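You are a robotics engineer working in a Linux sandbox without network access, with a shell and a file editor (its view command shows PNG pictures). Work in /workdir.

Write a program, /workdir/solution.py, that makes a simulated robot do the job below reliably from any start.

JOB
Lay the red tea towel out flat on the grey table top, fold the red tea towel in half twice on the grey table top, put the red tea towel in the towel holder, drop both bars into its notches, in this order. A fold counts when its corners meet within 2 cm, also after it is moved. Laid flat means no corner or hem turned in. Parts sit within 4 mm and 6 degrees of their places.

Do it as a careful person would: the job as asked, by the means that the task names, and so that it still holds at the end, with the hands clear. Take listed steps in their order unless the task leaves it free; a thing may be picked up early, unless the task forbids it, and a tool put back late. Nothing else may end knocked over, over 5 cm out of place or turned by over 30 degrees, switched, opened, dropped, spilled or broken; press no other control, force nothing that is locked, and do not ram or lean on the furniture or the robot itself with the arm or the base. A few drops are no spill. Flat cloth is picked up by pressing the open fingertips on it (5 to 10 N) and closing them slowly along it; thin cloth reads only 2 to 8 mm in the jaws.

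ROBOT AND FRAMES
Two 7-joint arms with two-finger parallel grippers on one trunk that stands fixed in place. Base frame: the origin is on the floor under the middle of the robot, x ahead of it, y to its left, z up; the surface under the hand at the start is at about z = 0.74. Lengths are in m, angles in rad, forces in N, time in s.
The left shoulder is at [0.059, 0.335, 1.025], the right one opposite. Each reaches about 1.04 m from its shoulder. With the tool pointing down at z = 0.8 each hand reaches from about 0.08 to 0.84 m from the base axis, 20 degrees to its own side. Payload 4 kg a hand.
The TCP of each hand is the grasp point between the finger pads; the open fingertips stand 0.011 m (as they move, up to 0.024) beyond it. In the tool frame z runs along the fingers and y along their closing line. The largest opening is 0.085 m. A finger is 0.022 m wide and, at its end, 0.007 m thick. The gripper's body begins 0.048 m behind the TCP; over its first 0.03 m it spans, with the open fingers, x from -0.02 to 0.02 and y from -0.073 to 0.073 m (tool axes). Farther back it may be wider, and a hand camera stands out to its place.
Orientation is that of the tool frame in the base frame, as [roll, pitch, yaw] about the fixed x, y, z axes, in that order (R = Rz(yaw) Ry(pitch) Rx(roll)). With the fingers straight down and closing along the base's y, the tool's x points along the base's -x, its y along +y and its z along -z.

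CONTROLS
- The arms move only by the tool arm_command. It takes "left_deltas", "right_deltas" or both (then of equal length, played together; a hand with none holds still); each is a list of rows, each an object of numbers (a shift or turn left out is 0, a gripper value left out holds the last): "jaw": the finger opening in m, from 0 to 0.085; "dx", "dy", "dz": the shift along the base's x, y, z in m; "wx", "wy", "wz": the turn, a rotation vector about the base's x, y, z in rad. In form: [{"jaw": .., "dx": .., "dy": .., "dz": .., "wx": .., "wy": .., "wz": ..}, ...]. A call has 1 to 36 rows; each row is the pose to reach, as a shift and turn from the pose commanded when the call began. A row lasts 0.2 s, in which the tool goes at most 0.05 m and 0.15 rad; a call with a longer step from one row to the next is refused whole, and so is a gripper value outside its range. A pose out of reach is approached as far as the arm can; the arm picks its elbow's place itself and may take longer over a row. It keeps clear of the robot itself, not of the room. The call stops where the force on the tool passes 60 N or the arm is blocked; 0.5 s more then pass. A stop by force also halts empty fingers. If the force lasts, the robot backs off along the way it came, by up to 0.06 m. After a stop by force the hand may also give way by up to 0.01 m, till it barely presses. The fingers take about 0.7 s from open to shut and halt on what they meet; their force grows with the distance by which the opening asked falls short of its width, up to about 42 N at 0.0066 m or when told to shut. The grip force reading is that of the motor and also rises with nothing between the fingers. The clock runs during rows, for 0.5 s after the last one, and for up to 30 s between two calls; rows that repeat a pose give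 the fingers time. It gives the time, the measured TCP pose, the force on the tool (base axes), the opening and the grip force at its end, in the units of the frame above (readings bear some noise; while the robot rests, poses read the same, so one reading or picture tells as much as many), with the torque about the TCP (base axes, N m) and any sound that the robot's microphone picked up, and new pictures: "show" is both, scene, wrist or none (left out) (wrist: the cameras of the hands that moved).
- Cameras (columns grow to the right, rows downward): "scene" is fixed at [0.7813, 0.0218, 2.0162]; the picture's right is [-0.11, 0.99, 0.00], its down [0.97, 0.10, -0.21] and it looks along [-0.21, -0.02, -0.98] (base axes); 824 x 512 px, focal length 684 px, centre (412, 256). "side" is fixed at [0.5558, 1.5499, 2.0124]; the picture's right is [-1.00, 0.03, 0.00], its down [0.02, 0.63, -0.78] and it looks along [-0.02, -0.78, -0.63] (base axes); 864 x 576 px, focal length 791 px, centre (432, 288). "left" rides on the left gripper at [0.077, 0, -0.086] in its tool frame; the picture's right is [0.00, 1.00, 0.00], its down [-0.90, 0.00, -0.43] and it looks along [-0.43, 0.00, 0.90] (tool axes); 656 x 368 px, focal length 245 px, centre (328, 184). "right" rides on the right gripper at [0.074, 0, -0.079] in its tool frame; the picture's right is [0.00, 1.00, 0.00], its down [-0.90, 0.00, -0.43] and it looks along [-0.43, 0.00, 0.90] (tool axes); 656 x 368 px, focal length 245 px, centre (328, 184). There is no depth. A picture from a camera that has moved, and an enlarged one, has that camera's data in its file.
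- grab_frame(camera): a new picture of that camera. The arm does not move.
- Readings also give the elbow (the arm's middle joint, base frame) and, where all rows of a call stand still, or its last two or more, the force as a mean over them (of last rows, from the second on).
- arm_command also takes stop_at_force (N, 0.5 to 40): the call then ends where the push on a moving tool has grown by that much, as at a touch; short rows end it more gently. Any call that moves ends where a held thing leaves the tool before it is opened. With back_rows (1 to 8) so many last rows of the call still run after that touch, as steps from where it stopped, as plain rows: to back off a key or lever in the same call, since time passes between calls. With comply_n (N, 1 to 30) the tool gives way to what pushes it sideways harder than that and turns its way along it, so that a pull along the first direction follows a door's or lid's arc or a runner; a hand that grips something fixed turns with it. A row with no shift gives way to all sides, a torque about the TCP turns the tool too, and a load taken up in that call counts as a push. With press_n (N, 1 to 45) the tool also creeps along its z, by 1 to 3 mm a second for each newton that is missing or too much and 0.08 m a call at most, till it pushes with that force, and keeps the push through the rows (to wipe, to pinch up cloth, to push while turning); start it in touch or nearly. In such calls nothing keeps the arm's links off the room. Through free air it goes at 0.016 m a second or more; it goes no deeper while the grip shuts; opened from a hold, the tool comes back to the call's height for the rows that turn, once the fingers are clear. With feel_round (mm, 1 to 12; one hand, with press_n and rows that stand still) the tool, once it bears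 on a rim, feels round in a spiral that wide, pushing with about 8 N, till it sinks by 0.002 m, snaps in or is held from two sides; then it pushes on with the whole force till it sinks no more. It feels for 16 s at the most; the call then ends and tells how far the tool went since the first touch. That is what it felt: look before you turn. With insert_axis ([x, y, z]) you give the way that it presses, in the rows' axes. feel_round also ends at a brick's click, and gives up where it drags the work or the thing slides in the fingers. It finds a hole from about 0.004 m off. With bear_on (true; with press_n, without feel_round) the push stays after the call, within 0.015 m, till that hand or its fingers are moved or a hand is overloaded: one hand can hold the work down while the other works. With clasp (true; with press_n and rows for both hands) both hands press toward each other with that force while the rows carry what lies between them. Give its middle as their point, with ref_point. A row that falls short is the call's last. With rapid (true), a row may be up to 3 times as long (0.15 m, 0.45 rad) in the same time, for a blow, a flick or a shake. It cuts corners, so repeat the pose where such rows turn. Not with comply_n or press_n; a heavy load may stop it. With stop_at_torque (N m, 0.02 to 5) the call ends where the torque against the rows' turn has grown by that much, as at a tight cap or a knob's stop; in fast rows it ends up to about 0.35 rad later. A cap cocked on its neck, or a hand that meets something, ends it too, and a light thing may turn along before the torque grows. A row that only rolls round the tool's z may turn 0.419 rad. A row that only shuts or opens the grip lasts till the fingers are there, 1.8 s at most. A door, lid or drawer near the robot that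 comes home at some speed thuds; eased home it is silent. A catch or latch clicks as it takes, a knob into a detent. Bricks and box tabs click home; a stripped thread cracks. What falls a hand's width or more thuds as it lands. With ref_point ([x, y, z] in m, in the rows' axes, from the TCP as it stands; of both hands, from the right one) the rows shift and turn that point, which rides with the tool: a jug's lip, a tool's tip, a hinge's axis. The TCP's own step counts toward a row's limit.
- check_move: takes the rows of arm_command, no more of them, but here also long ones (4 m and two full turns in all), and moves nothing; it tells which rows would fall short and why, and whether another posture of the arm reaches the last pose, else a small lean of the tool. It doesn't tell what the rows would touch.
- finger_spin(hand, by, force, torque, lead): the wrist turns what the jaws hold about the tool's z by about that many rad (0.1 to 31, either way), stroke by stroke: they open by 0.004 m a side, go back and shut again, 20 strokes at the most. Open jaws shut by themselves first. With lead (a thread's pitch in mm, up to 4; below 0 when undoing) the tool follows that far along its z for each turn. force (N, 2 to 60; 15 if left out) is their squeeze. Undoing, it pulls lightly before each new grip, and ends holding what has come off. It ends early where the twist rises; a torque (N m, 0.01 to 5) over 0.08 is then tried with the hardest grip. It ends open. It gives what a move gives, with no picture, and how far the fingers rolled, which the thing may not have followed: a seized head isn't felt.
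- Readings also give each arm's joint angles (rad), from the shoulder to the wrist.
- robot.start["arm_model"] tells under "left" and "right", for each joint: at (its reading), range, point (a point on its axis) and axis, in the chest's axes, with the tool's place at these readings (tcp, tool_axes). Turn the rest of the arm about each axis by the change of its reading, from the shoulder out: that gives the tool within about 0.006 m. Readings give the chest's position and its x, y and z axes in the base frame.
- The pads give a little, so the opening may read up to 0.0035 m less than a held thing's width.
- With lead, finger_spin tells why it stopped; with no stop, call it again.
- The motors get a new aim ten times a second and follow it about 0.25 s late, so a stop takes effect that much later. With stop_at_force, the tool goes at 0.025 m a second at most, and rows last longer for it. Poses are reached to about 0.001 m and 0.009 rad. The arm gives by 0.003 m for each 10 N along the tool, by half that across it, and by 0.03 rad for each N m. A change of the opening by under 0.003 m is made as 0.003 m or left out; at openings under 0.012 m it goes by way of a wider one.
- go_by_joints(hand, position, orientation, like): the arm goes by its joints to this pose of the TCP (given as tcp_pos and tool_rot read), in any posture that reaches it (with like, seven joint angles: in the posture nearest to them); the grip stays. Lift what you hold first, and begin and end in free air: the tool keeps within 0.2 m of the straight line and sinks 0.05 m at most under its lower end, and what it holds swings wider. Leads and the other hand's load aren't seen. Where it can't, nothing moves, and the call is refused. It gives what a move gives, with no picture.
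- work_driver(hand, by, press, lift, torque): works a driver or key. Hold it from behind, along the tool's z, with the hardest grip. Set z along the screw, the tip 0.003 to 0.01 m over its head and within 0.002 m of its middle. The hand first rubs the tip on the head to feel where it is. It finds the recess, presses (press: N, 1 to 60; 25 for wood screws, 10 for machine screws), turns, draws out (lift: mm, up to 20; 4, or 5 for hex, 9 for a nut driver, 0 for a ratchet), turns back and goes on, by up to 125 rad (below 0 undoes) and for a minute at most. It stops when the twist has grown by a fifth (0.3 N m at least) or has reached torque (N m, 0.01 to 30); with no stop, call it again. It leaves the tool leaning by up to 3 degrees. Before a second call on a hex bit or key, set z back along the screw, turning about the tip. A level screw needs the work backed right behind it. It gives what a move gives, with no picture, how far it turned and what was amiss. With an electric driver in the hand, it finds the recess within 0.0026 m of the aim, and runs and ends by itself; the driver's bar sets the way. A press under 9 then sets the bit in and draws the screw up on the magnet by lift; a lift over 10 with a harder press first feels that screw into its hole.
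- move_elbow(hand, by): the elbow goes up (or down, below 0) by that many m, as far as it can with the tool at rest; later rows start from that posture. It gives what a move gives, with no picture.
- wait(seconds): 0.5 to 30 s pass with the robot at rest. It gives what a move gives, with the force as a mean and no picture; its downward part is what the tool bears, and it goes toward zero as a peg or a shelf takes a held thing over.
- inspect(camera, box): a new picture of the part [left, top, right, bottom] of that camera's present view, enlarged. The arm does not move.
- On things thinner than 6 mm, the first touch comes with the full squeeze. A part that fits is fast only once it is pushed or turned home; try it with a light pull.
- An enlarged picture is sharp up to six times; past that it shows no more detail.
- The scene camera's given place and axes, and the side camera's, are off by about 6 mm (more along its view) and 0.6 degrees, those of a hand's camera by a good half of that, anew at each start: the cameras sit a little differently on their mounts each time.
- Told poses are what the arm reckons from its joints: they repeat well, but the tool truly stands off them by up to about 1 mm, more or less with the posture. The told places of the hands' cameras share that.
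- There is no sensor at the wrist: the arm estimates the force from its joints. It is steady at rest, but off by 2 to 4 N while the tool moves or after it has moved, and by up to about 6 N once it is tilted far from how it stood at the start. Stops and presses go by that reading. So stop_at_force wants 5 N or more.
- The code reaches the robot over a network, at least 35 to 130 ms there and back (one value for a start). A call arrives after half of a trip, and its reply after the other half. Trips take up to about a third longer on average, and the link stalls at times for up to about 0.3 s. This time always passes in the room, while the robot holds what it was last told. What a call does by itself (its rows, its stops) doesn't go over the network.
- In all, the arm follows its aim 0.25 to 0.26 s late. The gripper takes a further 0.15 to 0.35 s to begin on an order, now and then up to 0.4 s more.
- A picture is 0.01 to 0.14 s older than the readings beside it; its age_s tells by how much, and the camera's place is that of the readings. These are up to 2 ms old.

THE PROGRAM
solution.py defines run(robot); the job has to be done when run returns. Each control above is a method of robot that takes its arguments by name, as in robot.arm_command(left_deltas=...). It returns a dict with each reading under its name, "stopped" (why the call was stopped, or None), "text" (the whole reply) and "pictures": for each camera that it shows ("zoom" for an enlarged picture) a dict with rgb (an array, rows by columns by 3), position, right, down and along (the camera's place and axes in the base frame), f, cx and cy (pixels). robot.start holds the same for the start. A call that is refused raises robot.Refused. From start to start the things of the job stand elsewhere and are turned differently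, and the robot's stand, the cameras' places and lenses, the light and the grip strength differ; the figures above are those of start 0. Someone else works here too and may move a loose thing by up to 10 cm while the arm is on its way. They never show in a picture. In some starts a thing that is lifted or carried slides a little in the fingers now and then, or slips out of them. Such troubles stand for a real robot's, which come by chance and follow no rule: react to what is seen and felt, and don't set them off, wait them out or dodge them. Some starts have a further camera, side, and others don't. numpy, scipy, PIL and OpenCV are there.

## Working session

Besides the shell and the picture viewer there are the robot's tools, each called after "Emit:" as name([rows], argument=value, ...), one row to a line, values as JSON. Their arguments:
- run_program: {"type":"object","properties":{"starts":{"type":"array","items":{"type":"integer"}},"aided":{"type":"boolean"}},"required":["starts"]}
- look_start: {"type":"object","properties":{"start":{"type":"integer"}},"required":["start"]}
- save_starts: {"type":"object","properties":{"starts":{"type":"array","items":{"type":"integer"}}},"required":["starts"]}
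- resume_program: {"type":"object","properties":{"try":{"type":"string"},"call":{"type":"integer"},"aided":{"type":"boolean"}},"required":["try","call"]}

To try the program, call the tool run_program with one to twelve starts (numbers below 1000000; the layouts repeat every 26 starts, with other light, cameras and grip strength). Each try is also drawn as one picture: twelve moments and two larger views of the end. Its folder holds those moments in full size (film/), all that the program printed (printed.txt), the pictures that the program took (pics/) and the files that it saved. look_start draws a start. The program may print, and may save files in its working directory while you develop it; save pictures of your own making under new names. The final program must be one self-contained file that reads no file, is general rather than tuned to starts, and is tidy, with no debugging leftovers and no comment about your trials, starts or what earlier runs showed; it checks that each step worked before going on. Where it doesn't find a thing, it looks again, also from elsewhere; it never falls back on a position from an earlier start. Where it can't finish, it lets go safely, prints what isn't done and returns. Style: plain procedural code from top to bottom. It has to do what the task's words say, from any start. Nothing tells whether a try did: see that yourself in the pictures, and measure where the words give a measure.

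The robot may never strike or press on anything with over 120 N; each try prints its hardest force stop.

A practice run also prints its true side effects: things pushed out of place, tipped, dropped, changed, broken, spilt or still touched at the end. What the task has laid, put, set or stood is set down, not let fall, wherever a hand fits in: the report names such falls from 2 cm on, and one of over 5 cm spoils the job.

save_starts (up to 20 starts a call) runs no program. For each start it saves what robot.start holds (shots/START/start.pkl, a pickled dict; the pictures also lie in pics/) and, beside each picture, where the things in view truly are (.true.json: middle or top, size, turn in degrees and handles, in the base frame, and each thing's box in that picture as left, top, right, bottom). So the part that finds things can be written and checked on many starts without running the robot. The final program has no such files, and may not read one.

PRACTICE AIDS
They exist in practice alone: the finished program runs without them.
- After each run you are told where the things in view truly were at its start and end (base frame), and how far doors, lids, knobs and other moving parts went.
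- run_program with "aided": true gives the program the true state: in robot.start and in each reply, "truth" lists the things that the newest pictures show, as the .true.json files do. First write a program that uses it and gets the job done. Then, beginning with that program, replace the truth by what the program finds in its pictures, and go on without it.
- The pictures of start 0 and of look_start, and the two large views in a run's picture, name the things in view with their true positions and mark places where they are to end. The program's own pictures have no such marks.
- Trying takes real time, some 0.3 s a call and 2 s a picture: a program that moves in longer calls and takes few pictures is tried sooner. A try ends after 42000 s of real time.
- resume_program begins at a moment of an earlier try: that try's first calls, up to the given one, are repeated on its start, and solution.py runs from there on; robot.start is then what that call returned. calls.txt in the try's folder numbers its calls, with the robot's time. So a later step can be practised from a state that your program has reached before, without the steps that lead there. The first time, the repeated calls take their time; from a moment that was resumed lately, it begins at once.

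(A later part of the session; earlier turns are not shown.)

```bash
cd /workdir; cat core.py
```

```text
import itertools
import math

import cv2
import numpy as np
from scipy import ndimage, optimize
from scipy.spatial.transform import Rotation

HANDS = ("left", "right")
OTHER = {"left": "right", "right": "left"}
SIDE = {"left": 1.0, "right": -1.0}
SHOULDER = {"left": np.array([0.06, 0.333, 1.025]), "right": np.array([0.06, -0.333, 1.025])}
UPPER_ARM, FOREARM, ARM_RADIUS, WRIST_TO_TIP, TCP_TO_TIP = 0.4208, 0.3143, 0.048, 0.3335, 0.024
HAND_BALLS = np.array([[0, -0.02, -0.02, 0.02], [0, 0.02, -0.02, 0.02], [0, -0.045, -0.075, 0.027], [0, 0.045, -0.075, 0.027],
                       [0, 0, -0.12, 0.04], [0, 0, -0.17, 0.042], [0, 0, -0.22, 0.045], [0, 0, -0.275, 0.046], [0.076, 0, -0.12, 0.023],
                       [0.047, -0.025, -0.18, 0.026], [0.047, 0.025, -0.18, 0.026], [-0.046, 0, -0.128, 0.027]])
CAMERA = np.array([0.076, 0.0, -0.107])
DOWN = np.diag([-1.0, 1.0, -1.0])
UP = np.array([0.0, 0.0, 1.0])
TOP, TABLE = 0.74, (0.69, 0.998)
LONG, SHORT, FIRM = 0.50, 0.345, 0.0016
HOLDER, RIM, PRONG, NOTCH_AT, SEAT = np.array([0.252, 0.332]), 0.029, 0.06, 0.07, 0.042
BAR, SHAFT, SHAFT_DEPTH, CAP, CARRY, TILT = 0.28, 0.014, 0.0215, 0.022, 0.09, 0.85
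END_INSET, GLIDE, PATIENCE = 0.018, 0.0038, 1000.0
SWING = ((0.07, 0.06, 0.14, 0.4, 0.0), (0.15, 0.11, 0.2, 0.9, 0.0), (0.23, 0.13, 0.22, 1.57, 0.0), (0.3, 0.13, 0.22, 2.5, 0.15), (0.35, 0.13, 0.215, 3.1, 0.4))
LANDING = ((0.054, (0.08, 0.1), 0.6), (0.016, (0.037, 0.05), 0.7), (-0.006, (0.011, 0.018), 0.7))
EVERYWHERE = (np.array([0.15, -1.1]), np.array([1.15, 0.7]))
S = {"mount": {hand: np.zeros(6) for hand in HANDS}, "calibrated": False, "wall": -2.0}


class Trouble(Exception):
    """The job cannot go on."""


class Retry(Exception):
    """A step went wrong and has to begin again with a new look."""


# ---------------------------------------------------------------- geometry

def norm(v):
    return float(np.linalg.norm(v))


def unit(v):
    v = np.asarray(v, float)
    return v / (norm(v) + 1e-12)


def along(angle):
    return np.array([np.cos(angle), np.sin(angle)])


def heading(v):
    return math.atan2(v[1], v[0])


def across(v):
    return np.array([-v[1], v[0]])


def wrap(angle, period=2 * math.pi):
    return (angle + period / 2) % period - period / 2


def at(xy, height):
    """The point that lies so high over the table top."""
    return np.array([xy[0], xy[1], TOP + height])


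def turn(vector):
    return cv2.Rodrigues(np.asarray(vector, float))[0]


def turn_vector(matrix):
    return Rotation.from_matrix(matrix).as_rotvec()


def tool_axes(yaw, lean):
    """Fingers down, turned by yaw (0: camera toward the robot), then leant so that they point along lean."""
    return turn([lean[1], -lean[0], 0.0]) @ turn([0.0, 0.0, yaw]) @ DOWN


def yaw_and_lean(axes, about):
    """The yaw, wound as near to about as can be, and the lean of a tool with these axes."""
    lean = unit(axes[:2, 2]) * math.acos(np.clip(-axes[2, 2], -1, 1))
    yaw = heading(tool_axes(0.0, lean).T @ axes[:, 1] * [-1, 1, 1]) - math.pi / 2
    return {"yaw": about + wrap(yaw - about), "lean": lean}


# ---------------------------------------------------------------- reach

def posture(hand, tip, axes):
    """Shoulder-to-wrist distance and wrist bend, with the elbow up."""
    z = axes[:, 2]
    wrist = tip - WRIST_TO_TIP * z - SHOULDER[hand]
    span = norm(wrist)
    rise = math.acos(np.clip((UPPER_ARM ** 2 + span ** 2 - FOREARM ** 2) / (2 * UPPER_ARM * span), -1, 1))
    out = wrist / span
    elbow = UPPER_ARM * (math.cos(rise) * out + math.sin(rise) * unit(UP - out[2] * out))
    return span, math.acos(np.clip(unit(wrist - elbow) @ z, -1, 1))


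def reach_lean(hand, tip, lean=(0.0, 0.0), way=None, most=1.6):
    """The lean nearest to the wished one, changed along way, with which the arm reaches tip; None if none does."""
    outward = unit((tip - SHOULDER[hand])[:2])
    way = outward if way is None else way * np.sign(way @ outward + 1e-9)
    lean = np.asarray(lean, float)
    sign = -1.0 if posture(hand, tip, tool_axes(0.0, lean))[0] < 0.275 else 1.0
    for extra in np.arange(0.0, most, 0.02):
        span, bend = posture(hand, tip, tool_axes(0.0, lean + sign * extra * way))
        if 0.275 <= span <= 0.712 and bend <= 1.9:
            return lean + sign * extra * way
    return None


def yaw_room(hand, tip, yaw):
    """How far the last joint stays from its ends."""
    return math.pi - abs(yaw - heading(tip - SHOULDER[hand]) - math.pi)


def pick_yaw(hand, tip, closing, near=None, then=()):
    """A yaw that shuts the fingers along closing and leaves room for the later (tip, turn) pairs."""
    near = S[hand]["yaw"] if near is None else near
    first = wrap(heading(closing) - math.pi / 2, math.pi)

    def cost(yaw):
        room = min([yaw_room(hand, tip, yaw)] + [yaw_room(hand, p, yaw + by) for p, by in then])
        return abs(yaw - near) + 40 * max(0.0, 0.3 - room)

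    return min((first + k * math.pi for k in range(-1, 4)), key=cost)


# ---------------------------------------------------------------- the arms' postures

def joints_of(hand):
    return np.array(S["now"][hand + "_joint angles"], float)


def arm_at(hand, joints):
    """The places of the arm's joints and of its TCP, the tool's axes, and how the tool follows each joint."""
    model, rotation, shift = S["arms"][hand], np.eye(3), np.array(S["now"]["chest position"], float)
    points, axes = [], []
    for point, axis, angle in zip(model["point"], model["axis"], joints - model["at"]):
        points.append(rotation @ point + shift)
        axes.append(rotation @ axis)
        rotation = turn(axes[-1] * angle) @ rotation
        shift = points[-1] - rotation @ point
    points, axes = np.array(points + [rotation @ model["tcp"] + shift]), np.array(axes)
    return points, rotation @ np.transpose(model["tool_axes"]), np.hstack([np.cross(axes, points[-1] - points[:-1]), axes]).T


def follow(hand, joints, state):
    """The joint angles that the arm takes for a hand state: it turns its joints as little as it can."""
    aim = tool_axes(state["yaw"], state["lean"])
    for _ in range(2):
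        points, axes, slopes = arm_at(hand, joints)
        error = np.r_[state["tip"] - TCP_TO_TIP * aim[:, 2] - points[-1], turn_vector(aim @ axes.T)]
        joints = joints + slopes.T @ np.linalg.solve(slopes @ slopes.T + 1e-4 * np.eye(6), error)
    return joints


def forecast(hand, joints, path):
    return np.array([joints := follow(hand, joints, state) for state in path])


def balls_of(hand, joints):
    """The middles and radii of balls that fill the hand and the arm."""
    points, axes, _ = arm_at(hand, joints)
    arm = np.vstack([np.linspace(points[5], points[3], 7), np.linspace(points[3], points[1], 8)])
    return np.vstack([points[-1] + (HAND_BALLS[:, :3] + TCP_TO_TIP * UP) @ axes.T, arm]), np.r_[HAND_BALLS[:, 3], [ARM_RADIUS] * len(arm)]


def wall_gap(hand, course):
    """How near the hand or the arm comes to the wall along the table's right edge."""
    return min(np.min(middles[:, 1] - radii) for middles, radii in (balls_of(hand, joints) for joints in course)) - S["wall"]


def strain(hand, course):
    """How far the arm comes too near the wall or its joints' ends, or is left with its elbow aside; 0 if all is easy."""
    low, high = np.transpose(S["arms"][hand]["range"])
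    ends = max(0.0, 0.07 - np.min([course - low, high - course]))
    return 40 * max(0.0, 0.045 - wall_gap(hand, course)) + 10 * ends + max(0.0, abs(course[-1, 2]) - 0.6)


def set_elbow(hand, path):
    """Swings the elbow, with the hand where it is, to the place from which the path is easiest; in small steps if it holds something."""
    choices = {0: joints_of(hand)}
    for sense in (1, -1):
        joints, swing = choices[0], sense * np.eye(7)[2]
        for step in range(1, 22):
            idle = np.linalg.svd(arm_at(hand, joints)[2])[2][-1]
            swing = idle * np.sign(idle @ swing)
            choices[sense * step] = joints = follow(hand, joints + 0.1 * swing, S[hand])

    def cost(step):
        course = forecast(hand, choices[step], [S[hand]] + path[::-2][::-1])
        aside = np.abs(course[:, 2])
        return strain(hand, course) + 0.2 * (aside.mean() + aside[-1]) + 0.005 * abs(step)

    best, now = min(range(-21, 22, 3), key=cost), S["now"]
    for step in range(best, 0, -np.sign(best) * (3 if holds(hand) else 12) or 1)[::-1]:
        try:
            note(S["robot"].go_by_joints(hand=hand, position=now[hand + "_tcp_pos"], orientation=now[hand + "_tool_rot"], like=choices[step].tolist()))
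        except S["robot"].Refused as why:
            log("   elbow refused", str(why)[:150])
            return
        log("   elbow", hand, choices[0][2], choices[step][2], joints_of(hand)[2], round(S["now"]["time_s"] - now["time_s"], 1), S["now"]["stopped"])


def clearance(joints):
    """The least gap between the two hands and arms."""
    (p, r), (q, s) = (balls_of(hand, joints[hand]) for hand in HANDS)
    return float(np.min(np.linalg.norm(p[:, None] - q, axis=2) - r[:, None] - s))


def prepare(paths):
    """Sets the elbows of hands in free air for their paths, and makes sure that the arms meet neither the wall nor each other."""
    count = len(next(iter(paths.values())))
    courses = {hand: np.tile(joints_of(hand), (count + 1, 1)) for hand in HANDS}
    for hand, path in paths.items():
        courses[hand] = forecast(hand, joints_of(hand), [S[hand]] + path)
        if S[hand]["tip"][2] > TOP + 0.075 and strain(hand, courses[hand][1:]) > (0.4 if holds(hand) else 0.0):
            if P.get("v"): log("   strain", hand, courses[hand][1:].min(0), courses[hand][1:].max(0), wall_gap(hand, courses[hand]))
            set_elbow(hand, path)
            courses[hand] = forecast(hand, joints_of(hand), [S[hand]] + path)
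        watch(hand, courses[hand])
        if wall_gap(hand, courses[hand]) < min(0.008, wall_gap(hand, courses[hand][:1]) - 0.003):
            raise Retry("an arm would meet the wall")
    gaps = [clearance({hand: courses[hand][i] for hand in HANDS}) for i in range(count + 1)]
    if min(gaps) < 0.03: log("   tight", min(gaps), int(np.argmin(gaps)), count)
    if min(gaps) < min(0.005, gaps[0] - 0.003):
        raise Retry("the arms would meet")


# ---------------------------------------------------------------- moving

def note(reply, zoomed=None):
    """Keeps the newest readings, and corrects the hand cameras' pictures by what is known of their mounts."""
    if "left_tcp_pos" in reply:
        S["now"] = reply
    pics = reply.get("pictures") or {}
    for name, hand in (("left", "left"), ("right", "right"), ("zoom", zoomed)):
        if name in pics and hand in HANDS:
            pics[name] = {**remounted(pics[name], S["mount"][hand]), "jaw": width(hand)}
    if "truth" in reply:
        S["truth"] = reply["truth"]
    return reply


def time_left():
    return S["now"]["time_s"] < PATIENCE


def tool_pose(hand):
    now = S["now"]
    return np.array(now[hand + "_tcp_pos"], float), Rotation.from_euler("xyz", now[hand + "_tool_rot"]).as_matrix()


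def tip_of(hand):
    tcp, axes = tool_pose(hand)
    return tcp + TCP_TO_TIP * axes[:, 2]


def width(hand):
    return S["now"][hand + "_width"]


def holds(hand):
    return S[hand]["jaw"] == 0.0 and width(hand) > 0.0007


def read_hand(hand):
    """Takes the hand's place, yaw and lean from the readings; the yaw's winding comes from the last joint."""
    about = heading(tip_of(hand) - SHOULDER[hand]) + math.pi - SIDE[hand] * joints_of(hand)[6]
    if hand in S and abs(about - S[hand]["yaw"]) > 2.8: log("   winding", hand, about, S[hand]["yaw"])
    S[hand] = {"tip": tip_of(hand), **yaw_and_lean(tool_pose(hand)[1], about), "jaw": S.get(hand, {}).get("jaw")}


def play(paths, **options):
    """Plays lists of hand states, one for each row, in as many calls as it takes."""
    count = len(next(iter(paths.values())))
    prepare(paths)
    size = math.ceil(count / math.ceil(count / 36))
    for first in range(0, count, size):
        rows = {}
        for hand, path in paths.items():
            tcp, axes = tool_pose(hand)
            rows[hand + "_deltas"] = []
            for state in path[first:first + size]:
                aim = tool_axes(state["yaw"], state["lean"])
                step = np.r_[state["tip"] - TCP_TO_TIP * aim[:, 2] - tcp, turn_vector(aim @ axes.T)]
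                row = dict(zip(("dx", "dy", "dz", "wx", "wy", "wz"), map(float, step)))
                if state["jaw"] is not None:
                    row["jaw"] = float(state["jaw"])
                rows[hand + "_deltas"].append(row)
        last = first + size >= count
        try:
            reply = note(S["robot"].arm_command(**rows, **{k: v for k, v in options.items() if last or k != "show"}))
        except S["robot"].Refused as why:
            raise Retry(str(why)) from why
        missed = 0.0
        trace(rows, options)
        for hand, path in paths.items():
            S[hand] = dict(path[min(first + size, count) - 1])
            miss = norm(tip_of(hand) - S[hand]["tip"])
            if miss > 0.008 or reply["stopped"]:
                log("   off", hand, round(miss, 4), (reply["stopped"] or "")[:60], [x[:400] for x in reply["text"].split("\n") if "short" in x])
            missed = max(missed, miss)
            read_hand(hand)
        if reply["stopped"] and "stop_at_force" in options and "left the tool" not in reply["stopped"]:
            break
        if reply["stopped"] or missed > 0.05:
            raise Retry(reply["stopped"] or "a hand fell short of its goal")
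    return reply


def go_home():
    """Takes each arm, by its joints, to the posture in which it began."""
    start, done = S["robot"].start, []
    for hand in HANDS * 2:
        try:
            if hand not in done:
                note(S["robot"].go_by_joints(hand=hand, position=start[hand + "_tcp_pos"], orientation=start[hand + "_tool_rot"], like=start[hand + "_joint angles"]))
                done.append(hand)
        except S["robot"].Refused as why:
            log("   home refused", str(why)[:150])
            continue
        read_hand(hand)


def between(hand, a, b, part):
    state = {k: a[k] + (b[k] - a[k]) * part for k in ("tip", "yaw", "lean")}
    lean = reach_lean(hand, state["tip"], state["lean"])
    state["lean"] = state["lean"] if lean is None else lean
    state["jaw"] = b["jaw"]
    return state


def row_load(a, b, speed):
    """The step from one hand state to the next, as a part of what one row may hold."""
    ra, rb = tool_axes(a["yaw"], a["lean"]), tool_axes(b["yaw"], b["lean"])
    shift = norm(b["tip"] - a["tip"] - TCP_TO_TIP * (rb[:, 2] - ra[:, 2]))
    return max(shift / (0.2 * speed), norm(turn_vector(rb @ ra.T)) / 0.14)


def move(goals, speed=0.23, hold=0, **options):
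    """Moves the hands together through their lists of goals (tip, yaw, lean, jaw; what is left out stays)."""
    goals = {h: g if isinstance(g, list) else [g] for h, g in goals.items()}
    ends = {h: dict(S[h]) for h in goals}
    paths = {h: [dict(S[h])] for h in goals}
    for leg in range(max(len(g) for g in goals.values())):
        starts = ends
        ends = {h: {**starts[h], **(g[leg] if leg < len(g) else {})} for h, g in goals.items()}
        for end in ends.values():
            end["tip"], end["lean"] = np.asarray(end["tip"], float), np.asarray(end["lean"], float)
        parts = np.linspace(0.0, 1.0, 13)
        fine = {h: [paths[h][-1]] + [between(h, starts[h], ends[h], p) for p in parts[1:]] for h in goals}
        loads = np.max([[row_load(a, b, speed) for a, b in zip(f, f[1:])] for f in fine.values()], axis=0)
        total = np.r_[0.0, np.cumsum(loads + 1e-6)]
        for place in np.interp(np.linspace(0.0, total[-1], math.ceil(total[-1]) + 1)[1:], total, range(13)):
            i = min(int(place), 11)
            for h, f in fine.items():
                state = {k: f[i][k] + (f[i + 1][k] - f[i][k]) * (place - i) for k in ("tip", "yaw", "lean")}
                paths[h].append({**state, "jaw": ends[h]["jaw"]})
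    return play({h: p[1:] + [p[-1]] * hold for h, p in paths.items()}, **options)


# ---------------------------------------------------------------- seeing

def project(pic, points):
    d = np.asarray(points, float) - pic["position"]
    depth = np.maximum(d @ pic["along"], 1e-6)
    return np.stack([pic["cx"] + pic["f"] * (d @ pic["right"]) / depth, pic["cy"] + pic["f"] * (d @ pic["down"]) / depth], -1)


def remounted(pic, fix):
    """The picture with its camera shifted and turned a little, both in the camera's own axes."""
    axes = np.array([pic["right"], pic["down"], pic["along"]], float)
    return {**pic, "position": pic["position"] + fix[:3] @ axes, **dict(zip(("right", "down", "along"), turn(fix[3:]) @ axes))}


def grab(camera):
    return note(S["robot"].grab_frame(camera=camera))["pictures"][camera]


def enlarged(hand, pic, points):
    """A new, enlarged picture of the part of pic that holds the points."""
    px, size = project(pic, points), pic["rgb"].shape[1::-1]
    box = np.r_[np.clip(px.min(0), 0, np.subtract(size, 60)), np.clip(px.max(0), 60, size)]
    return note(S["robot"].inspect(camera=hand, box=[int(v) for v in box]), hand)["pictures"]["zoom"]


def over(hand, xy, yaw, height, ahead=0.17):
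    """The goal at which the hand's camera is so high over the table and sees xy a little ahead, leaning round it for reach."""
    outward = unit(xy - SHOULDER[hand][:2])
    for angle in sorted(np.arange(-0.5, 0.9, 0.02), key=abs):
        axes = tool_axes(yaw, angle * outward)
        ray = axes @ [-ahead, 0.0, 1.0]
        tip = at(xy, 0.0) + ray * height / ray[2] - axes @ CAMERA
        span, bend = posture(hand, tip, axes)
        if 0.28 <= span <= 0.708 and bend <= 1.88:
            return {"tip": tip, "yaw": yaw, "lean": angle * outward}
    raise Retry("a place to be looked at is out of reach")


def look(goals):
    """Moves the hands to their goals and gives their cameras' pictures."""
    reply = move(goals, hold=1, show="wrist")
    return {h: reply["pictures"][h] if h in reply["pictures"] else grab(h) for h in goals}


def disc(radius):
    return cv2.getStructuringElement(cv2.MORPH_ELLIPSE, (2 * radius + 1, 2 * radius + 1))


def sample(pic, points):
    """The picture's colours at a grid of points, and which of them it shows clear of the hand's own fingers."""
    px = (project(pic, points) - 0.5).astype(np.float32)
    rows, cols = pic["rgb"].shape[:2]
    shown = (px[..., 0] > 0) & (px[..., 0] < cols - 1) & (px[..., 1] > 0) & (px[..., 1] < rows - 1)
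    if "jaw" in pic:
        u, v = np.abs(px[..., 0] - pic["cx"]) / pic["f"], (px[..., 1] - pic["cy"]) / pic["f"]
        gap = 4.0 * pic["jaw"]
        shown &= (v < 0.11) | (u > 0.12 + gap + 1.25 * (v - 0.11)) | ((u < gap - 0.05) & (v < 0.55))
    return cv2.remap(np.asarray(pic["rgb"], np.float32), px[..., 0], px[..., 1], cv2.INTER_LINEAR), shown


def from_above(pic, low, high, height, cell):
    """The picture redrawn on a level plane (rows along x, columns along y), and where it has something to show."""
    x, y = np.meshgrid(np.arange(low[0], high[0], cell), np.arange(low[1], high[1], cell), indexing="ij")
    return sample(pic, np.stack([x, y, np.full_like(x, TOP + height)], -1))


def tints(rgb, shown):
    """Redness, yellowness and brightness as logarithms, each against the grey of the table."""
    r, g, b = np.moveaxis(np.log(rgb + 6.0), -1, 0)
    red, yellow, light = r - g, g - b, g
    grey = shown & (red < 0.24) & (yellow < 0.3) & (light > np.percentile(light[shown], 90) - 0.7)
    if grey.sum() < 50:
        grey = shown
    return [c - np.median(c[grey]) for c in (red, yellow, light)]


def cloth_view(pics, low, high, height=0.002, cell=0.001):
    """The towel seen from above in one or more pictures: its mask, its outline, and where nothing is known."""
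    best = None
    for pic in pics:
        rgb, shown = from_above(pic, low, high, height, cell)
        if shown.sum() < 500:
            continue
        red, yellow, light = tints(cv2.GaussianBlur(rgb, (0, 0), 0.8), shown)
        dark = ((light < -0.8) & (red < 0.25)).astype(np.uint8)
        dark = cv2.dilate(cv2.morphologyEx(dark, cv2.MORPH_OPEN, disc(9)), disc(5))
        x, y = np.ogrid[low[0]:high[0]:cell, low[1]:high[1]:cell]
        range_ = np.sqrt((x - pic["position"][0]) ** 2 + (y - pic["position"][1]) ** 2 + (pic["position"][2] - TOP) ** 2)
        layer = np.dstack([np.where(shown & (dark == 0), 1.0 / range_, 0.0), red, yellow, light, rgb])
        best = layer if best is None else np.where(layer[..., :1] > best[..., :1], layer, best)
    if best is None:
        return None
    known, red, yellow, light = best[..., 0] > 0, best[..., 1], best[..., 2], best[..., 3]
    strong = (known & (red > 0.5) & (yellow < 0.3 * red)).astype(np.uint8)
    strong = cv2.morphologyEx(strong, cv2.MORPH_OPEN, disc(2))
    pale = known & (red > 0.085) & (yellow < 0.6 * red + 0.06) & (cv2.dilate(strong, disc(13)) > 0)
    mask = cv2.morphologyEx(((strong > 0) | pale).astype(np.uint8), cv2.MORPH_OPEN, disc(1))
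    mask = cv2.morphologyEx(np.pad(mask, 14), cv2.MORPH_CLOSE, disc(13))[14:-14, 14:-14].copy()
    contours = cv2.findContours(mask, cv2.RETR_EXTERNAL, cv2.CHAIN_APPROX_NONE)[0]
    contour = max(contours, key=cv2.contourArea, default=None)
    if contour is None or cv2.contourArea(contour) * cell ** 2 < 0.0006:
        return None
    mask = cv2.drawContours(np.zeros_like(mask), [contour], -1, 1, -1)
    cells = contour[:, 0, ::-1]
    edge = cv2.erode(np.pad(known, 1).astype(np.uint8), disc(5))[1:-1, 1:-1][cells[:, 0], cells[:, 1]] > 0
    ring = ndimage.gaussian_filter1d(cells * cell + low, 1.5, axis=0, mode="wrap")
    run = np.r_[0.0, np.cumsum(np.linalg.norm(np.diff(ring, axis=0), axis=1))]
    even = np.arange(0.0, run[-1], 0.001)
    outline = np.stack([np.interp(even, run, ring[:, k]) for k in (0, 1)], -1)
    free = np.interp(even, run, edge.astype(float)) > 0.99
    if np.sum(outline[:, 0] * np.roll(outline[:, 1], -1) - outline[:, 1] * np.roll(outline[:, 0], -1)) < 0:
        outline, free = outline[::-1], free[::-1]
    return {"mask": mask, "known": known, "outline": outline, "free": free, "low": np.array(low), "cell": cell, "rgb": best[..., 4:],
            "red": red, "area": mask.sum() * cell ** 2, "middle": np.array(ndimage.center_of_mass(mask)) * cell + low}


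def fit_line(points):
    """A point, the direction from the first point to the last, and the scatter about the line."""
    middle = points.mean(0)
    way = np.linalg.svd(points - middle, full_matrices=False)[2][0]
    way = way * np.sign(way @ (points[-1] - points[0]) + 1e-12)
    return middle, way, float(np.std((points - middle) @ across(way)))


def crossing(p, u, q, v):
    return p + u * ((q - p) @ across(v)) / (u @ across(v) + 1e-12)


def read_off(view, layer, points):
    return ndimage.map_coordinates(view[layer], np.moveaxis((points - view["low"]) / view["cell"], -1, 0), order=1)


def off_outline(view, point):
    return float(np.min(np.linalg.norm(view["outline"] - point, axis=1)))


def straight_run(view, index, step):
    """How many outline points on from index, in the sense of step, stay on one straight line."""
    line = view["outline"]
    points = line[(index + step * np.arange(8, min(640, len(line) // 2))) % len(line)]
    run = 0
    for n in range(12, len(points), 4):
        chord = unit(points[n] - points[0])
        if np.abs((points[:n] - points[0]) @ across(chord)).max() > 0.003 + 0.000018 * n:
            break
        run = n
    return run + 8


def weave_match(view, xy, way, radius=0.033):
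    """How the checks round xy run: the size of the number tells how plainly, its real part how well along and across way."""
    i, j = np.round((xy - view["low"]) / view["cell"]).astype(int)
    r = int(radius / view["cell"])
    box = np.s_[max(i - r, 0):max(i + r, 2), max(j - r, 0):max(j + r, 2)]
    inside = cv2.erode(view["mask"] & view["known"], disc(3))[box]
    if inside.sum() < 200:
        return 0j
    dx, dy = np.gradient(cv2.GaussianBlur(view["red"][box], (0, 0), 1.5))
    weight = (dx ** 2 + dy ** 2) * inside
    return np.sum(weight * np.exp(4j * (np.arctan2(dy, dx) - heading(way)))) / (weight.sum() + 1e-9)


def tip_at(view, index):
    """The place of the outline at index as a tip: its point, its inward way, and whether it looks like a flat corner of the towel."""
    line = view["outline"]
    (p, u, su), (q, v, sv) = (fit_line(line[(index + s * np.arange(8, np.clip(straight_run(view, index, s) - 10, 50, 80))) % len(line)]) for s in (1, -1))
    angle = math.acos(np.clip(u @ v, -1, 1))
    point = crossing(p, u, q, v) if 0.9 < angle < 2.3 else line[index]
    blunt = off_outline(view, point)
    point = point if blunt < 0.012 else line[index]
    inward = unit(unit(p - line[index]) + unit(q - line[index]) + 0.3 * across(line[(index + 1) % len(line)] - line[index - 1]) / 0.002 * (angle > 2.3))
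    weave = weave_match(view, point + 0.05 * inward, along(heading(inward) + math.pi / 4))
    around = point + 0.08 * along(np.linspace(0.0, 2 * math.pi, 72, endpoint=False)).T
    return {"point": point, "inward": inward, "edges": (u, v), "angle": angle, "blunt": blunt, "weave": weave.real, "plain": abs(weave),
            "bulk": 4 * np.mean(read_off(view, "mask", around)),
            "clean": abs(angle - math.pi / 2) < 0.27 and blunt < 0.01 and max(su, sv) < 0.0017 and weave.real > 0.42}


def find_tips(view):
    """The pointed places of the outline that are seen whole."""
    line = view["outline"]
    ahead, behind = np.roll(line, -22, 0) - line, line - np.roll(line, 22, 0)
    bend = np.arctan2(behind[:, 0] * ahead[:, 1] - behind[:, 1] * ahead[:, 0], np.sum(ahead * behind, 1))
    peaks = (bend > 0.7) & (bend == ndimage.maximum_filter1d(bend, 41, mode="wrap"))
    return [tip_at(view, i) for i in np.flatnonzero(peaks & ndimage.minimum_filter1d(view["free"], 41, mode="wrap"))]


def corner_toward(view, way):
    """The corner that lies farthest along way, where its two hems would meet if it were not turned in; None if it is not square."""
    line = view["outline"]
    index = np.argmax(line @ way - 9 * ~view["free"])
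    hems = []
    for sense in (1, -1):
        fits = {k: fit_line(line[(index + sense * np.arange(k, k + 60)) % len(line)]) for k in range(8, 56, 6)}
        hems.append(fits[min(fits, key=lambda k: fits[k][2] + 1.5e-5 * k)])
    (p, u, su), (q, v, sv) = hems
    point, inward, angle = crossing(p, u, q, v), unit(u + v), math.acos(np.clip(u @ v, -1, 1))
    blunt, weave = off_outline(view, point), weave_match(view, point + 0.06 * inward, along(heading(inward) + math.pi / 4)).real
    if 1.2 < angle < 2.0 and max(su, sv) < 0.003 and blunt < 0.035 and weave > 0.3:
        return {"point": point, "inward": inward, "edges": (u, v), "angle": angle, "blunt": blunt, "weave": weave, "clean": blunt < 0.012}
    return None
```

```bash
cd /workdir; cat cloth.py
```

```text
# ---------------------------------------------------------------- handling cloth

def finger_short(jaw):
    """How far the open fingertips stay behind the place of the shut ones."""
    return 0.013 * (jaw / 0.085) ** 2.3


def level_lean(hand, xy, yaw, most=0.5):
    """A lean about the closing line that reaches xy, so that both fingertips meet the table together."""
    return reach_lean(hand, at(xy, 0.0), way=along(yaw), most=most)


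def side_yaw(hand):
    """The yaw at which the hand's camera stands toward the other hand."""
    return math.pi - SIDE[hand] * math.pi / 2


def zone_view(pics, height=0.002):
    table = S["table"]
    return cloth_view(pics, np.array([table["near"] - 0.03, table["middle"] - 0.42]), np.array([table["far"], table["left"] + 0.03]), height)


def survey_pictures(x=None):
    """Looks at the free part of the table with both hands' cameras."""
    table = S["table"]
    x = table["front"] + 0.13 if x is None else x
    return list(look({h: {**over(h, np.array([x, table["middle"] + SIDE[h] * 0.16]), side_yaw(h), 0.47), "jaw": 0.085} for h in HANDS}).values())


def survey():
    pics = survey_pictures()
    view = zone_view(pics)
    show("survey", view, find_tips(view) if view else (), pics=pics); st("survey")
    if view is None:
        raise Retry("the towel is not seen")
    return {**view, "pics": pics}


def tip_again(view, tip):
    """The tip as a closer view shows it: the like tip nearest to it, or else the outline's end in its direction."""
    tips = [t for t in find_tips(view) if norm(t["point"] - tip["point"]) < 0.035 and t["inward"] @ tip["inward"] > 0.5]
    if tips:
        return min(tips, key=lambda t: norm(t["point"] - tip["point"]))
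    offsets = view["outline"] - tip["point"]
    close = view["free"] & (np.linalg.norm(offsets, axis=1) < 0.06)
    index = np.argmin(offsets @ tip["inward"] + 0.3 * np.abs(offsets @ across(tip["inward"])) + ~close)
    return {**tip, "point": view["outline"][index]} if close.any() else None


def corner_again(view, corner):
    """The corner as a closer view shows it."""
    tips = [t for t in find_tips(view) if t["clean"]] + [corner_toward(view, -corner["inward"])]
    return next((t for t in tips if t and norm(t["point"] - corner["point"]) < 0.03), corner if off_outline(view, corner["point"]) < corner["blunt"] + 0.008 else None)


def close_look(aims, find):
    """Looks closely at a tip with each hand, (tip, yaw) for each, and gives the tips as they are found from there."""
    pics = look({h: {**over(h, t["point"] + 0.02 * t["inward"], yaw, 0.225, 0.24), "jaw": 0.07} for h, (t, yaw) in aims.items()})
    found = {}
    for hand, (tip, _) in aims.items():
        view = cloth_view([pics[hand]], tip["point"] - 0.14, tip["point"] + 0.14)
        found[hand] = view and find(view, tip)
        show("close" + hand[0], view, marks=[tip["point"]] + ([found[hand]["point"]] if found[hand] else []), pics=[pics[hand]])
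        if not found[hand]:
            raise Retry("the towel is not where it was")
    return found


def find_mount(pics, xy):
    """The shift and turn of a hand's camera at which its pictures of the spread towel round xy agree best."""
    x, y = np.meshgrid(*(np.arange(c - 0.18, c + 0.18, 0.003) for c in xy), indexing="ij")
    grid = np.stack([x, y, np.full_like(x, TOP + 0.002)], -1)
    doubt, fix = np.array([0.004, 0.004, 0.012, 0.006, 0.006, 0.006]), np.zeros(6)

    def misfit(fix, blur, shown=None):
        rgb, seen = map(np.array, zip(*(sample(remounted(pic, fix * doubt), grid) for pic in pics)))
        shown = ndimage.binary_erosion(seen, np.ones((1, 4 * blur + 1, 4 * blur + 1))) if shown is None else shown
        red = ndimage.gaussian_filter(np.log((rgb[..., 0] + 6) / (rgb[..., 1] + 6)), (0, blur, blur))
        return (red - (red * shown).sum(0) / np.maximum(shown.sum(0), 1))[shown], shown

    for blur in (4, 4, 4, 3, 3, 2, 2, 1, 1, 1, 1):
        error, shown = misfit(fix, blur)
        slopes = np.array([(misfit(fix + 0.1 * step, blur, shown)[0] - error) / 0.1 for step in np.eye(6)])
        weighted = slopes / (error.var() + error ** 2) / (60 * blur ** 2)
        fix = fix - np.linalg.solve(weighted @ slopes.T + np.eye(6), weighted @ error + fix)
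    log("mount", (fix * doubt).round(4).tolist(), float(error.std()))
    return fix * doubt if np.abs(fix).max() < 4 else np.zeros(6)


def calibrate(view):
    """Finds how the hands' cameras sit on their mounts, from pictures of the spread towel at several yaws and heights."""
    spots = {h: view["middle"] + [0.0, SIDE[h] * 0.16] for h in HANDS}
    shots = [look({h: over(h, spots[h], side_yaw(h) + SIDE[h] * by, height, 0.2) for h in HANDS})
             for by, height in ((0.0, 0.26), (math.pi / 2, 0.3), (math.pi, 0.26), (math.pi, 0.44), (math.pi / 2, 0.44))]
    pickle.dump((shots, view["pics"], spots), open("calib.pkl", "wb"))
    S["mount"] = {h: find_mount([shot[h] for shot in shots] + [pic], spots[h]) for h, pic in zip(HANDS, view["pics"])}
    S["calibrated"] = True


def edge_from(view, origin, way, band=0.03):
    """How far the outline lies from origin along way."""
    line = view["outline"] - origin
    far = line @ way
    far = far[(np.abs(line @ across(way)) < band) & (far > 0)]
    return float(np.median(far)) if len(far) else 0.0


def outline_box(view, way):
    """The rectangle that fits the outline, its length about along way, and how far the outline falls short of it or spills over it."""
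    angle = math.radians(cv2.minAreaRect(view["outline"].astype(np.float32))[2])
    way, middle = along(heading(way) + wrap(angle - heading(way), math.pi / 2)), view["middle"]
    for _ in range(3):
        ahead, behind = (edge_from(view, middle, s * way, 0.06) for s in (1, -1))
        length, middle = ahead + behind, middle + way * (ahead - behind) / 2
        cuts = [middle + s * way * 0.33 * length for s in (1, -1)]
        sides = np.array([[edge_from(view, cut, s * across(way), 0.12 * length) for s in (1, -1)] for cut in cuts])
        cuts = [cut + across(way) * (left - right) / 2 for cut, (left, right) in zip(cuts, sides)]
        middle, way, breadth = np.mean(cuts, 0), unit(cuts[0] - cuts[1]), sides.sum() / 2
    own = (view["outline"] - middle) @ np.array([way, across(way)]).T
    out = np.max(np.abs(own) - [length / 2, breadth / 2], axis=1)
    blunt = [np.min(np.linalg.norm(own - [u * length / 2, v * breadth / 2], axis=1)) for u in (-1, 1) for v in (-1, 1)]
    box = {"view": view, "middle": middle, "way": way, "length": length, "breadth": breadth, "short": max(-out.min(), 0.7 * max(blunt)), "spill": out.max()}
    log("box", middle, round(math.degrees(heading(way)), 1), *(round(float(box[k]), 4) for k in ("length", "breadth", "short", "spill")), np.array(blunt), np.ptp(own, axis=0), "free", float(view["free"].mean()))
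    return box


def measure(view, height):
    """Looks at both ends of the spread towel from close above; gives the rectangle that fits it."""
    box = outline_box(view, [0.0, 1.0])
    by = heading(box["way"]) - math.pi / 2
    pics = look({h: over(h, box["middle"] + SIDE[h] * box["way"] * 0.2, side_yaw(h) + by, 0.27, 0.2) for h in HANDS})
    pics = view["pics"] + list(pics.values())
    view = zone_view(pics, height)
    if view is None:
        raise Retry("the towel is not where it was")
    show("measure", view, pics=pics); log("gaps", gaps())
    return outline_box(view, box["way"])


def pinch(jobs, tilt=0.0):
    """Takes the cloth's edge: the inner finger stays pressed on the cloth, and the outer one comes in from just off it.

    A job is (edge, inward, depth, yaw). A tilt sets the outer finger lower."""
    goals, ways = {}, {}
    for hand, (edge, inward, depth, yaw) in jobs.items():
        closing, gap = across(along(yaw)) * np.sign(across(along(yaw)) @ inward), depth + 0.012
        xy = edge + depth * inward - closing * gap / 2
        lean = reach_lean(hand, at(xy, 0.0), tilt * closing, along(yaw), 0.75)
        lean = reach_lean(hand, at(xy, 0.0)) if lean is None else lean
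        if lean is None:
            raise Retry("the towel is out of reach")
        low = 0.007 - finger_short(gap) + 0.011 * math.sin(norm(lean))
        goals[hand] = [{"tip": at(xy, 0.06), "yaw": yaw, "lean": lean, "jaw": gap}, {"tip": at(xy, 0.018)}, {"tip": at(xy, low)}]
        ways[hand] = np.r_[closing * gap / 2, 0.0]
    move(goals, speed=0.18)
    parts = np.r_[np.ones(4), np.linspace(1, 0, 8), 0.0]
    play({h: [{**S[h], "jaw": S[h]["jaw"] * k, "tip": S[h]["tip"] + (1 - k) * way} for k in parts] for h, way in ways.items()}, press_n=7)
    st("shut")
    return all(width(hand) > FIRM for hand in jobs)


def lifts(hands):
    """Lifts what the hands have pinched a little; if one has no firm hold, they set it down again and let go."""
    spots = {h: S[h]["tip"] for h in hands}
    if all(width(hand) > FIRM for hand in hands):
        try:
            move({h: {"tip": at(spots[h], 0.075)} for h in hands}, speed=0.13, hold=1)
        except Retry as why:
            log("   lift:", str(why)[:70], [width(h) for h in hands])
        if all(holds(hand) for hand in hands):
            return True
        move({h: {"tip": at(spots[h], 0.012)} for h in hands}, speed=0.13)
    log("weak")
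    let_go(hands)
    return False


def check_hold(*hands):
    for hand in hands:
        if not holds(hand):
            raise Retry("the %s hand is empty" % hand)


def let_go(hands=HANDS, jaw=0.04):
    """Opens the hands where they are and lifts them clear."""
    move({h: [{"jaw": jaw}, {}, {}, {}, {"tip": at(S[h]["tip"], max(0.1, S[h]["tip"][2] - TOP))}] for h in hands})


def put_down():
    """Draws whatever cloth still hangs from the hands well onto the table, and lets go."""
    hands = [h for h in HANDS if holds(h) and S[h]["tip"][2] > TOP + 0.05]
    if len(hands) == 1:
        hand, table = hands[0], S["table"]
        move({OTHER[hand]: [{"jaw": 0.04}, {"tip": S[OTHER[hand]]["tip"] + [0.0, -SIDE[hand] * 0.1, 0.08]}, park(OTHER[hand], table["middle"])]})
        move({hand: [{"tip": at([table["front"] + x, table["middle"]], z), "lean": (0.0, 0.0)} for x, z in ((0.1, 0.55), (0.2, 0.2), (0.3, 0.04))]})
    elif hands:
        shift = at([S["table"]["front"] + 0.25, S["table"]["middle"]], 0.04) - (S["left"]["tip"] + S["right"]["tip"]) / 2
        move({h: [{"tip": S[h]["tip"] + shift * [0.5, 1.0, 0.0]}, {"tip": S[h]["tip"] + shift}] for h in HANDS})
    let_go()


def recover():
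    """Puts down what is held; arms that have got into an awkward posture first go back to the one they began in."""
    for _ in range(2):
        try:
            put_down()
            if all(abs(joints_of(hand)[2]) < 1.3 for hand in HANDS):
                return
        except Retry as why:
            log("   recover:", str(why)[:70])
        go_home()


def pull_taut(most):
    """Draws the hands apart along y until the cloth pulls; gives the span."""
    span = abs(S["left"]["tip"][1] - S["right"]["tip"][1])
    if most > span:
        move({h: {"tip": S[h]["tip"] + [0.0, SIDE[h] * (most - span) / 2, 0.0]} for h in HANDS}, speed=0.025, stop_at_force=5)
    check_hold(*HANDS)
    return norm(tip_of("left") - tip_of("right"))


def pair(x, height, span, y=None, **more):
    """Goals for two hands that hold a line along y."""
    y = S["table"]["middle"] if y is None else y
    return {h: {"tip": at([x, y + SIDE[h] * span / 2], height), **more} for h in HANDS}


def together(*pairs):
    return {h: [p[h] for p in pairs] for h in HANDS}


def tip_yaw(hand, tip):
    """The yaw that pinches a tip so that the cloth will face the other hand at yaw pi, and how far reach turns it aside."""
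    middle = heading(at(tip["point"], 0.0) - SHOULDER[hand]) + math.pi
    for by in sorted(np.arange(-3.1, 3.11, 0.1), key=abs):
        yaw = middle + wrap(heading(tip["inward"]) - SIDE[hand] * math.pi / 2 + by - middle)
        if abs(yaw - middle) < math.pi - 0.25 and level_lean(hand, tip["point"], yaw) is not None:
            return yaw, abs(by)
    return middle, math.pi


def take_tip(hand, tip):
    """Pinches a tip of the towel along its middle line."""
    for depth in (0.04, 0.046, 0.052):
        tip = close_look({hand: (tip, tip_yaw(hand, tip)[0])}, tip_again)[hand]
        pinch({hand: (tip["point"], tip["inward"], depth, tip_yaw(hand, tip)[0])})
        if lifts([hand]):
            return
    raise Retry("a tip of the towel cannot be pinched")


def park(hand, y):
    """The goal where a hand waits while the other one works round y."""
    y = SIDE[hand] * max(SIDE[hand] * y + 0.33, 0.1)
    return {"tip": at([S["table"]["front"] + 0.02, y], 0.25), "lean": (0.0, 0.0), "yaw": math.pi}


def draw_in(span, length, end, low=0.01, y=None):
    """Lets the held cloth hang beyond the table's near edge and draws it in over that edge, until the hands are at x = end."""
    near = S["table"]["near"]
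    legs = [pair(x, z, span, y) for x, z in ((near - 0.04, length + 0.04), (near - 0.04, max(0.08, length - 0.13)), (near + 0.04, 0.065),
                                               (min(near + 0.13, end - 0.03), max(low, 0.028)), (end - 0.01, max(low, 0.016)), (end, low))]
    for leg in legs:
        for hand in HANDS:
            leg[hand]["lean"] = (0.0, 0.0)
    move(together(*legs[:2]), speed=0.2); st("over")
    check_hold(*HANDS)
    move(together(*legs[2:]), speed=0.17)
    check_hold(*HANDS); st("laid")


def free_end(pic, held):
    """The tip of a strip of towel that lies farthest from where it is held; None if the picture does not show that end."""
    view = zone_view([pic])
    if view is None:
        return None
    tips = find_tips(view)
    show("strip", view, tips, pics=[pic])
    far = np.linalg.norm(view["outline"] - held, axis=1) * (view["outline"][:, 0] < held[0])
    tips = [t for t in tips if t["point"][0] < held[0] and norm(t["point"] - held) > far.max() - 0.05]
    if not tips and view["free"][(far.argmax() + np.arange(-12, 13)) % len(far)].all():
        tips = [tip_at(view, far.argmax())]
    return max(tips, key=lambda t: norm(t["point"] - held) + 0.04 * t["clean"], default=None)


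def take_lowest(holder):
    """Hangs the towel from one hand, draws it in over the table's edge and takes its free end with the other hand."""
    near, middle = S["table"]["near"], S["table"]["middle"]
    taker, side = OTHER[holder], SIDE[holder]
    y = np.clip(0.0, middle - 0.15, middle + 0.15)
    move({holder: [{"tip": at(S[holder]["tip"], 0.2), "lean": (0.0, 0.0)}, {"tip": at([near + 0.12, y], 0.6), "yaw": side_yaw(holder)}],
          taker: park(taker, y)})
    check_hold(holder); st("hang")
    move({holder: [{"tip": at([max(near - 0.07, 0.19), y], height)} for height in (0.6, 0.4)]}, speed=0.2); st("over")
    spot = np.array([near + 0.12, y + side * 0.03])
    reply = move({holder: [{"tip": at([near + 0.1, y + side * 0.03], 0.3)}, {"tip": at([near + 0.43, y + side * 0.15], 0.3)}, {}],
                  taker: [{}, {"yaw": side_yaw(holder), "jaw": 0.06}, over(taker, spot, side_yaw(holder), 0.307)]}, speed=0.2, show="wrist")
    check_hold(holder); st("strip")
    tip = free_end(reply["pictures"][taker], S[holder]["tip"][:2])
    if tip is None:
        tip = free_end(look({taker: {**over(taker, spot + [0.08, 0.0], side_yaw(taker), 0.307), "jaw": 0.085}})[taker], S[holder]["tip"][:2])
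    if tip is None:
        raise Retry("the towel's free end is not seen")
    take_tip(taker, tip)


def stretch(height, slack, most):
    """Raises both hands with the cloth between them and pulls it taut; gives the span."""
    hang = pair(S["table"]["near"] + 0.08, height, slack, lean=(0.0, 0.0), yaw=math.pi)
    move(hang)
    return pull_taut(most) - 0.007


def lay_diagonal():
    """Lays the towel down doubled along the line between the hands. Gives the span, and the hand at which the upper layer's long hem ends."""
    table = S["table"]
    span = stretch(0.33, 0.4, 0.6)
    log("diagonal span", span); st("taut")
    end = max(table["near"] + 0.33, 0.62)
    draw_in(span, 0.29, end, 0.045, table["middle"] + 0.015)
    pics = [grab(hand) for hand in HANDS]
    view = zone_view(pics)
    spots = [np.array([end - x, table["middle"] + 0.015 + y]) for x in (0.06, 0.1) for y in (-0.1, -0.05, 0.0, 0.05, 0.1)]
    twist = sum(weave_match(view, spot, [0.0, 1.0]) for spot in spots) if view else 0j
    show("twist", view, marks=spots, pics=pics); log("twist", twist)
    return span, "left" if twist.imag < 0 else "right"


def hand_over(hand):
    """Sets one hand's end of the towel down and lifts that hand."""
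    move({hand: {"tip": at(S[hand]["tip"][:2] - [0.0, SIDE[hand] * 0.025], 0.014)}}, speed=0.1)
    let_go([hand])


def take_peak(hand):
    """Takes the corner of the upper layer that lies on this hand's side; False if no flat corner is there."""
    held = S[OTHER[hand]]["tip"][:2]
    spot = held + [-0.26, SIDE[hand] * 0.39]
    yaw = side_yaw(OTHER[hand])
    pic = look({hand: {**over(hand, spot, yaw, 0.357), "jaw": 0.07}})[hand]
    view = zone_view([pic])
    tips = find_tips(view) if view else []
    show("peak", view, tips, pics=[pic])
    tips = [t for t in tips if norm(t["point"] - spot) < 0.1 and t["angle"] < 2.0 and t["weave"] > 0.3]
    if tips:
        take_tip(hand, max(tips, key=lambda t: norm(t["point"] - held)))
    return bool(tips)


def take_best_tip(view, tried):
    """Pinches the tip of a heap that is most likely a corner and has not been tried yet; gives the hand."""
    def merit(choice):
        hand, tip = choice
        return (0.5 * tip["clean"] + tip["plain"] - tip["bulk"] + 4 * norm(tip["point"] - view["middle"]) + 1.5 * tip["point"][0]
                - 0.7 * tip_yaw(hand, tip)[1] - norm(tip["point"] - SHOULDER[hand][:2]) - sum(norm(tip["point"] - p) < 0.04 for p in tried))

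    tips = find_tips(view) or [tip_at(view, np.argmax(view["outline"] @ along(a))) for a in range(6)]
    hand, tip = max(((h, t) for h in HANDS for t in tips), key=merit)
    tried.append(tip["point"])
    move({OTHER[hand]: park(OTHER[hand], tip["point"][1])})
    take_tip(hand, tip)
    return hand


def take_top(view):
    """Pinches the top layer alone at the outline's near left end, where a folded towel has its corners; gives the hand."""
    depth = ndimage.distance_transform_edt(view["mask"]) * view["cell"]
    points = np.argwhere(depth >= min(0.025, depth.max())) * view["cell"] + view["low"]
    spot = points[np.argmin(points @ [1.0, -1.0])]
    hand = "left" if spot[1] > 0.0 else "right"
    move({OTHER[hand]: park(OTHER[hand], spot[1])})
    for gap in (0.03, 0.036):
        pinch_ridge({hand: spot}, [1.0, -1.0], gap, 0.006)
        if lifts([hand]):
            return hand
    raise Retry("the towel's top layer cannot be pinched")


def open_out(holder):
    """Finds a diagonal by letting the held towel hang, goes on from there to a long hem, and lays the towel down from that."""
    spans = []
    while len(spans) < 4 and sum(span < 0.5 for span in spans) < 2:
        take_lowest(holder)
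        span, keeper = lay_diagonal()
        spans.append(span)
        diagonal = span > math.hypot(LONG, SHORT) - (0.05 if keeper == holder else 0.1)
        holder = keeper if diagonal else OTHER[holder]
        hand_over(OTHER[holder])
        if diagonal and take_peak(OTHER[holder]):
            span = stretch(0.39, 0.38, LONG)
            log("hem span", span); st("taut")
            draw_in(span, SHORT, S["table"]["front"] + SHORT - 0.015, 0.014)
            let_go()
            return
    raise Retry("the towel does not open")


def hem_corners(view, side):
    """The corners of the near (side -1) or far (side 1) long hem, by hand; None if no such hem lies about along y."""
    ends = {h: corner_toward(view, np.array([side, SIDE[h]])) for h in HANDS}
    if all(ends.values()):
        left, right = (ends[h]["point"] for h in HANDS)
        straight = all(off_outline(view, p) < 0.045 for p in np.linspace(left, right, 12))
        if straight and unit(left - right)[1] > 0.75 and LONG - 0.06 < norm(left - right) < LONG + 0.025:
            return ends
    return None


def lay_from_hem(ends, deeper):
    """Takes the near hem by its corners, lets the towel hang from it, and draws it in over the table's edge."""
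    way = unit(ends["left"]["point"] - ends["right"]["point"])
    yaws = {h: side_yaw(h) + heading(way) - math.pi / 2 for h in HANDS}
    ends = close_look({h: (ends[h], yaws[h]) for h in HANDS}, corner_again)
    pinch({h: (ends[h]["point"] - SIDE[h] * 0.014 * way, -across(way), 0.033 + deeper, yaws[h]) for h in HANDS})
    if not lifts(HANDS):
        return False
    span = norm(S["left"]["tip"] - S["right"]["tip"])
    move({h: {**goal, "yaw": side_yaw(h)} for h, goal in pair(S["table"]["near"] + 0.08, SHORT + 0.04, span - 0.004, lean=(0.0, 0.0)).items()})
    check_hold(*HANDS)
    draw_in(span - 0.002, SHORT, S["table"]["front"] + SHORT - 0.02, 0.008)
    move({h: [{"jaw": 0.04, "tip": S[h]["tip"] + [0.018, 0.0, 0.0]}, {}, {}, {}, {"tip": S[h]["tip"] + [0.055, 0.0, 0.0]}] for h in HANDS}, speed=0.08)
    let_go()
    return True


def fingertip(hand, xy, height):
    """The goal at which the shut fingers end so high over the table."""
    lean = reach_lean(hand, at(xy, 0.0))
    if lean is None:
        raise Retry("the towel is out of reach")
    return {"tip": at(xy, height + 0.011 * math.sin(norm(lean))), "yaw": math.pi, "lean": lean, "jaw": 0.0}


def smooth(hand, corner, middle):
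    """Holds the towel's middle down with the other hand and strokes outward over a turned-in corner, to open it."""
    holder, spot = OTHER[hand], middle - [0.0, SIDE[hand] * 0.03]
    start, end, back = (corner["point"] + inset * corner["inward"] for inset in (0.075, 0.002, 0.018))
    move({holder: [fingertip(holder, spot, height) for height in (0.15, 0.15, 0.02, 0.006)],
          hand: [fingertip(hand, start + [0.0, SIDE[hand] * 0.06], 0.15), fingertip(hand, start, 0.05)]}, speed=0.2)
    play({holder: [S[holder]] * 5}, press_n=8, bear_on=True); st("pinned")
    move({hand: [fingertip(hand, xy, height) for xy, height in ((start, 0.012), (start, GLIDE), (end, GLIDE), (back, 0.02), (back, 0.05))]}, speed=0.12); st("stroked")
    move({h: {"tip": at(S[h]["tip"], 0.15)} for h in HANDS})


def is_flat(box, blunt):
    hems = [hem_corners(box["view"], side) for side in (1, -1)]
    log("blunt", [[round(c["blunt"], 4) for c in hem.values()] for hem in hems if hem])
    return (box["length"] > LONG - 0.016 and box["breadth"] > SHORT + 0.003 and max(box["short"], box["spill"]) < 0.0115
            and all(hem and all(corner["blunt"] < blunt for corner in hem.values()) for hem in hems))


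def lay_flat(folded):
    """Works on the towel until it lies flat with its long hems along y; gives the rectangle that fits it.

    It is laid from one long hem and then from the other, so that no corner stays curled from the first pinches."""
    lays, misses, tried, settled, smoothed = 0, 0, [], False, False
    while time_left():
        try:
            view = survey()
            spread, near = view["area"] / (LONG * SHORT), hem_corners(view, -1)
            log("spread", spread)
            if spread > 0.8 and not S["calibrated"]:
                calibrate(view)
            elif not near or spread < (0.8 if lays else 0.62) or misses == 3 or lays == 7:
                lays, misses, settled, smoothed = 0, 0, False, False
                by_top, folded = folded, not folded
                open_out(take_top(view) if by_top else take_best_tip(view, tried))
                folded = False
            elif settled and spread > 0.97 and is_flat(box := measure(view, 0.002), 0.012 if lays < 3 else 0.0135 if lays < 5 else 0.015):
                return box
            else:
                outline_box(view, [0.0, 1.0]); log("hems", [[round(c["blunt"], 4) for c in hem.values()] for hem in (hem_corners(view, 1), near) if hem])
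                turned_in = [h for h in HANDS if near[h]["blunt"] > (0.016 if lays else 0.0125) and lays != 1 and not smoothed]
                for hand in turned_in:
                    smooth(hand, near[hand], view["middle"]); log("stroke", hand)
                smoothed = bool(turned_in)
                if not turned_in:
                    settled = lays > 1 or (lays > 0 and spread > 0.98)
                    lays, misses = (lays + 1, 0) if lay_from_hem(near, 0.004 * misses) else (lays, misses + 1)
        except Retry as why:
            log("again:", why)
            misses = min(misses + 1, 3)
            recover()
    raise Trouble("the towel does not lie flat")
```

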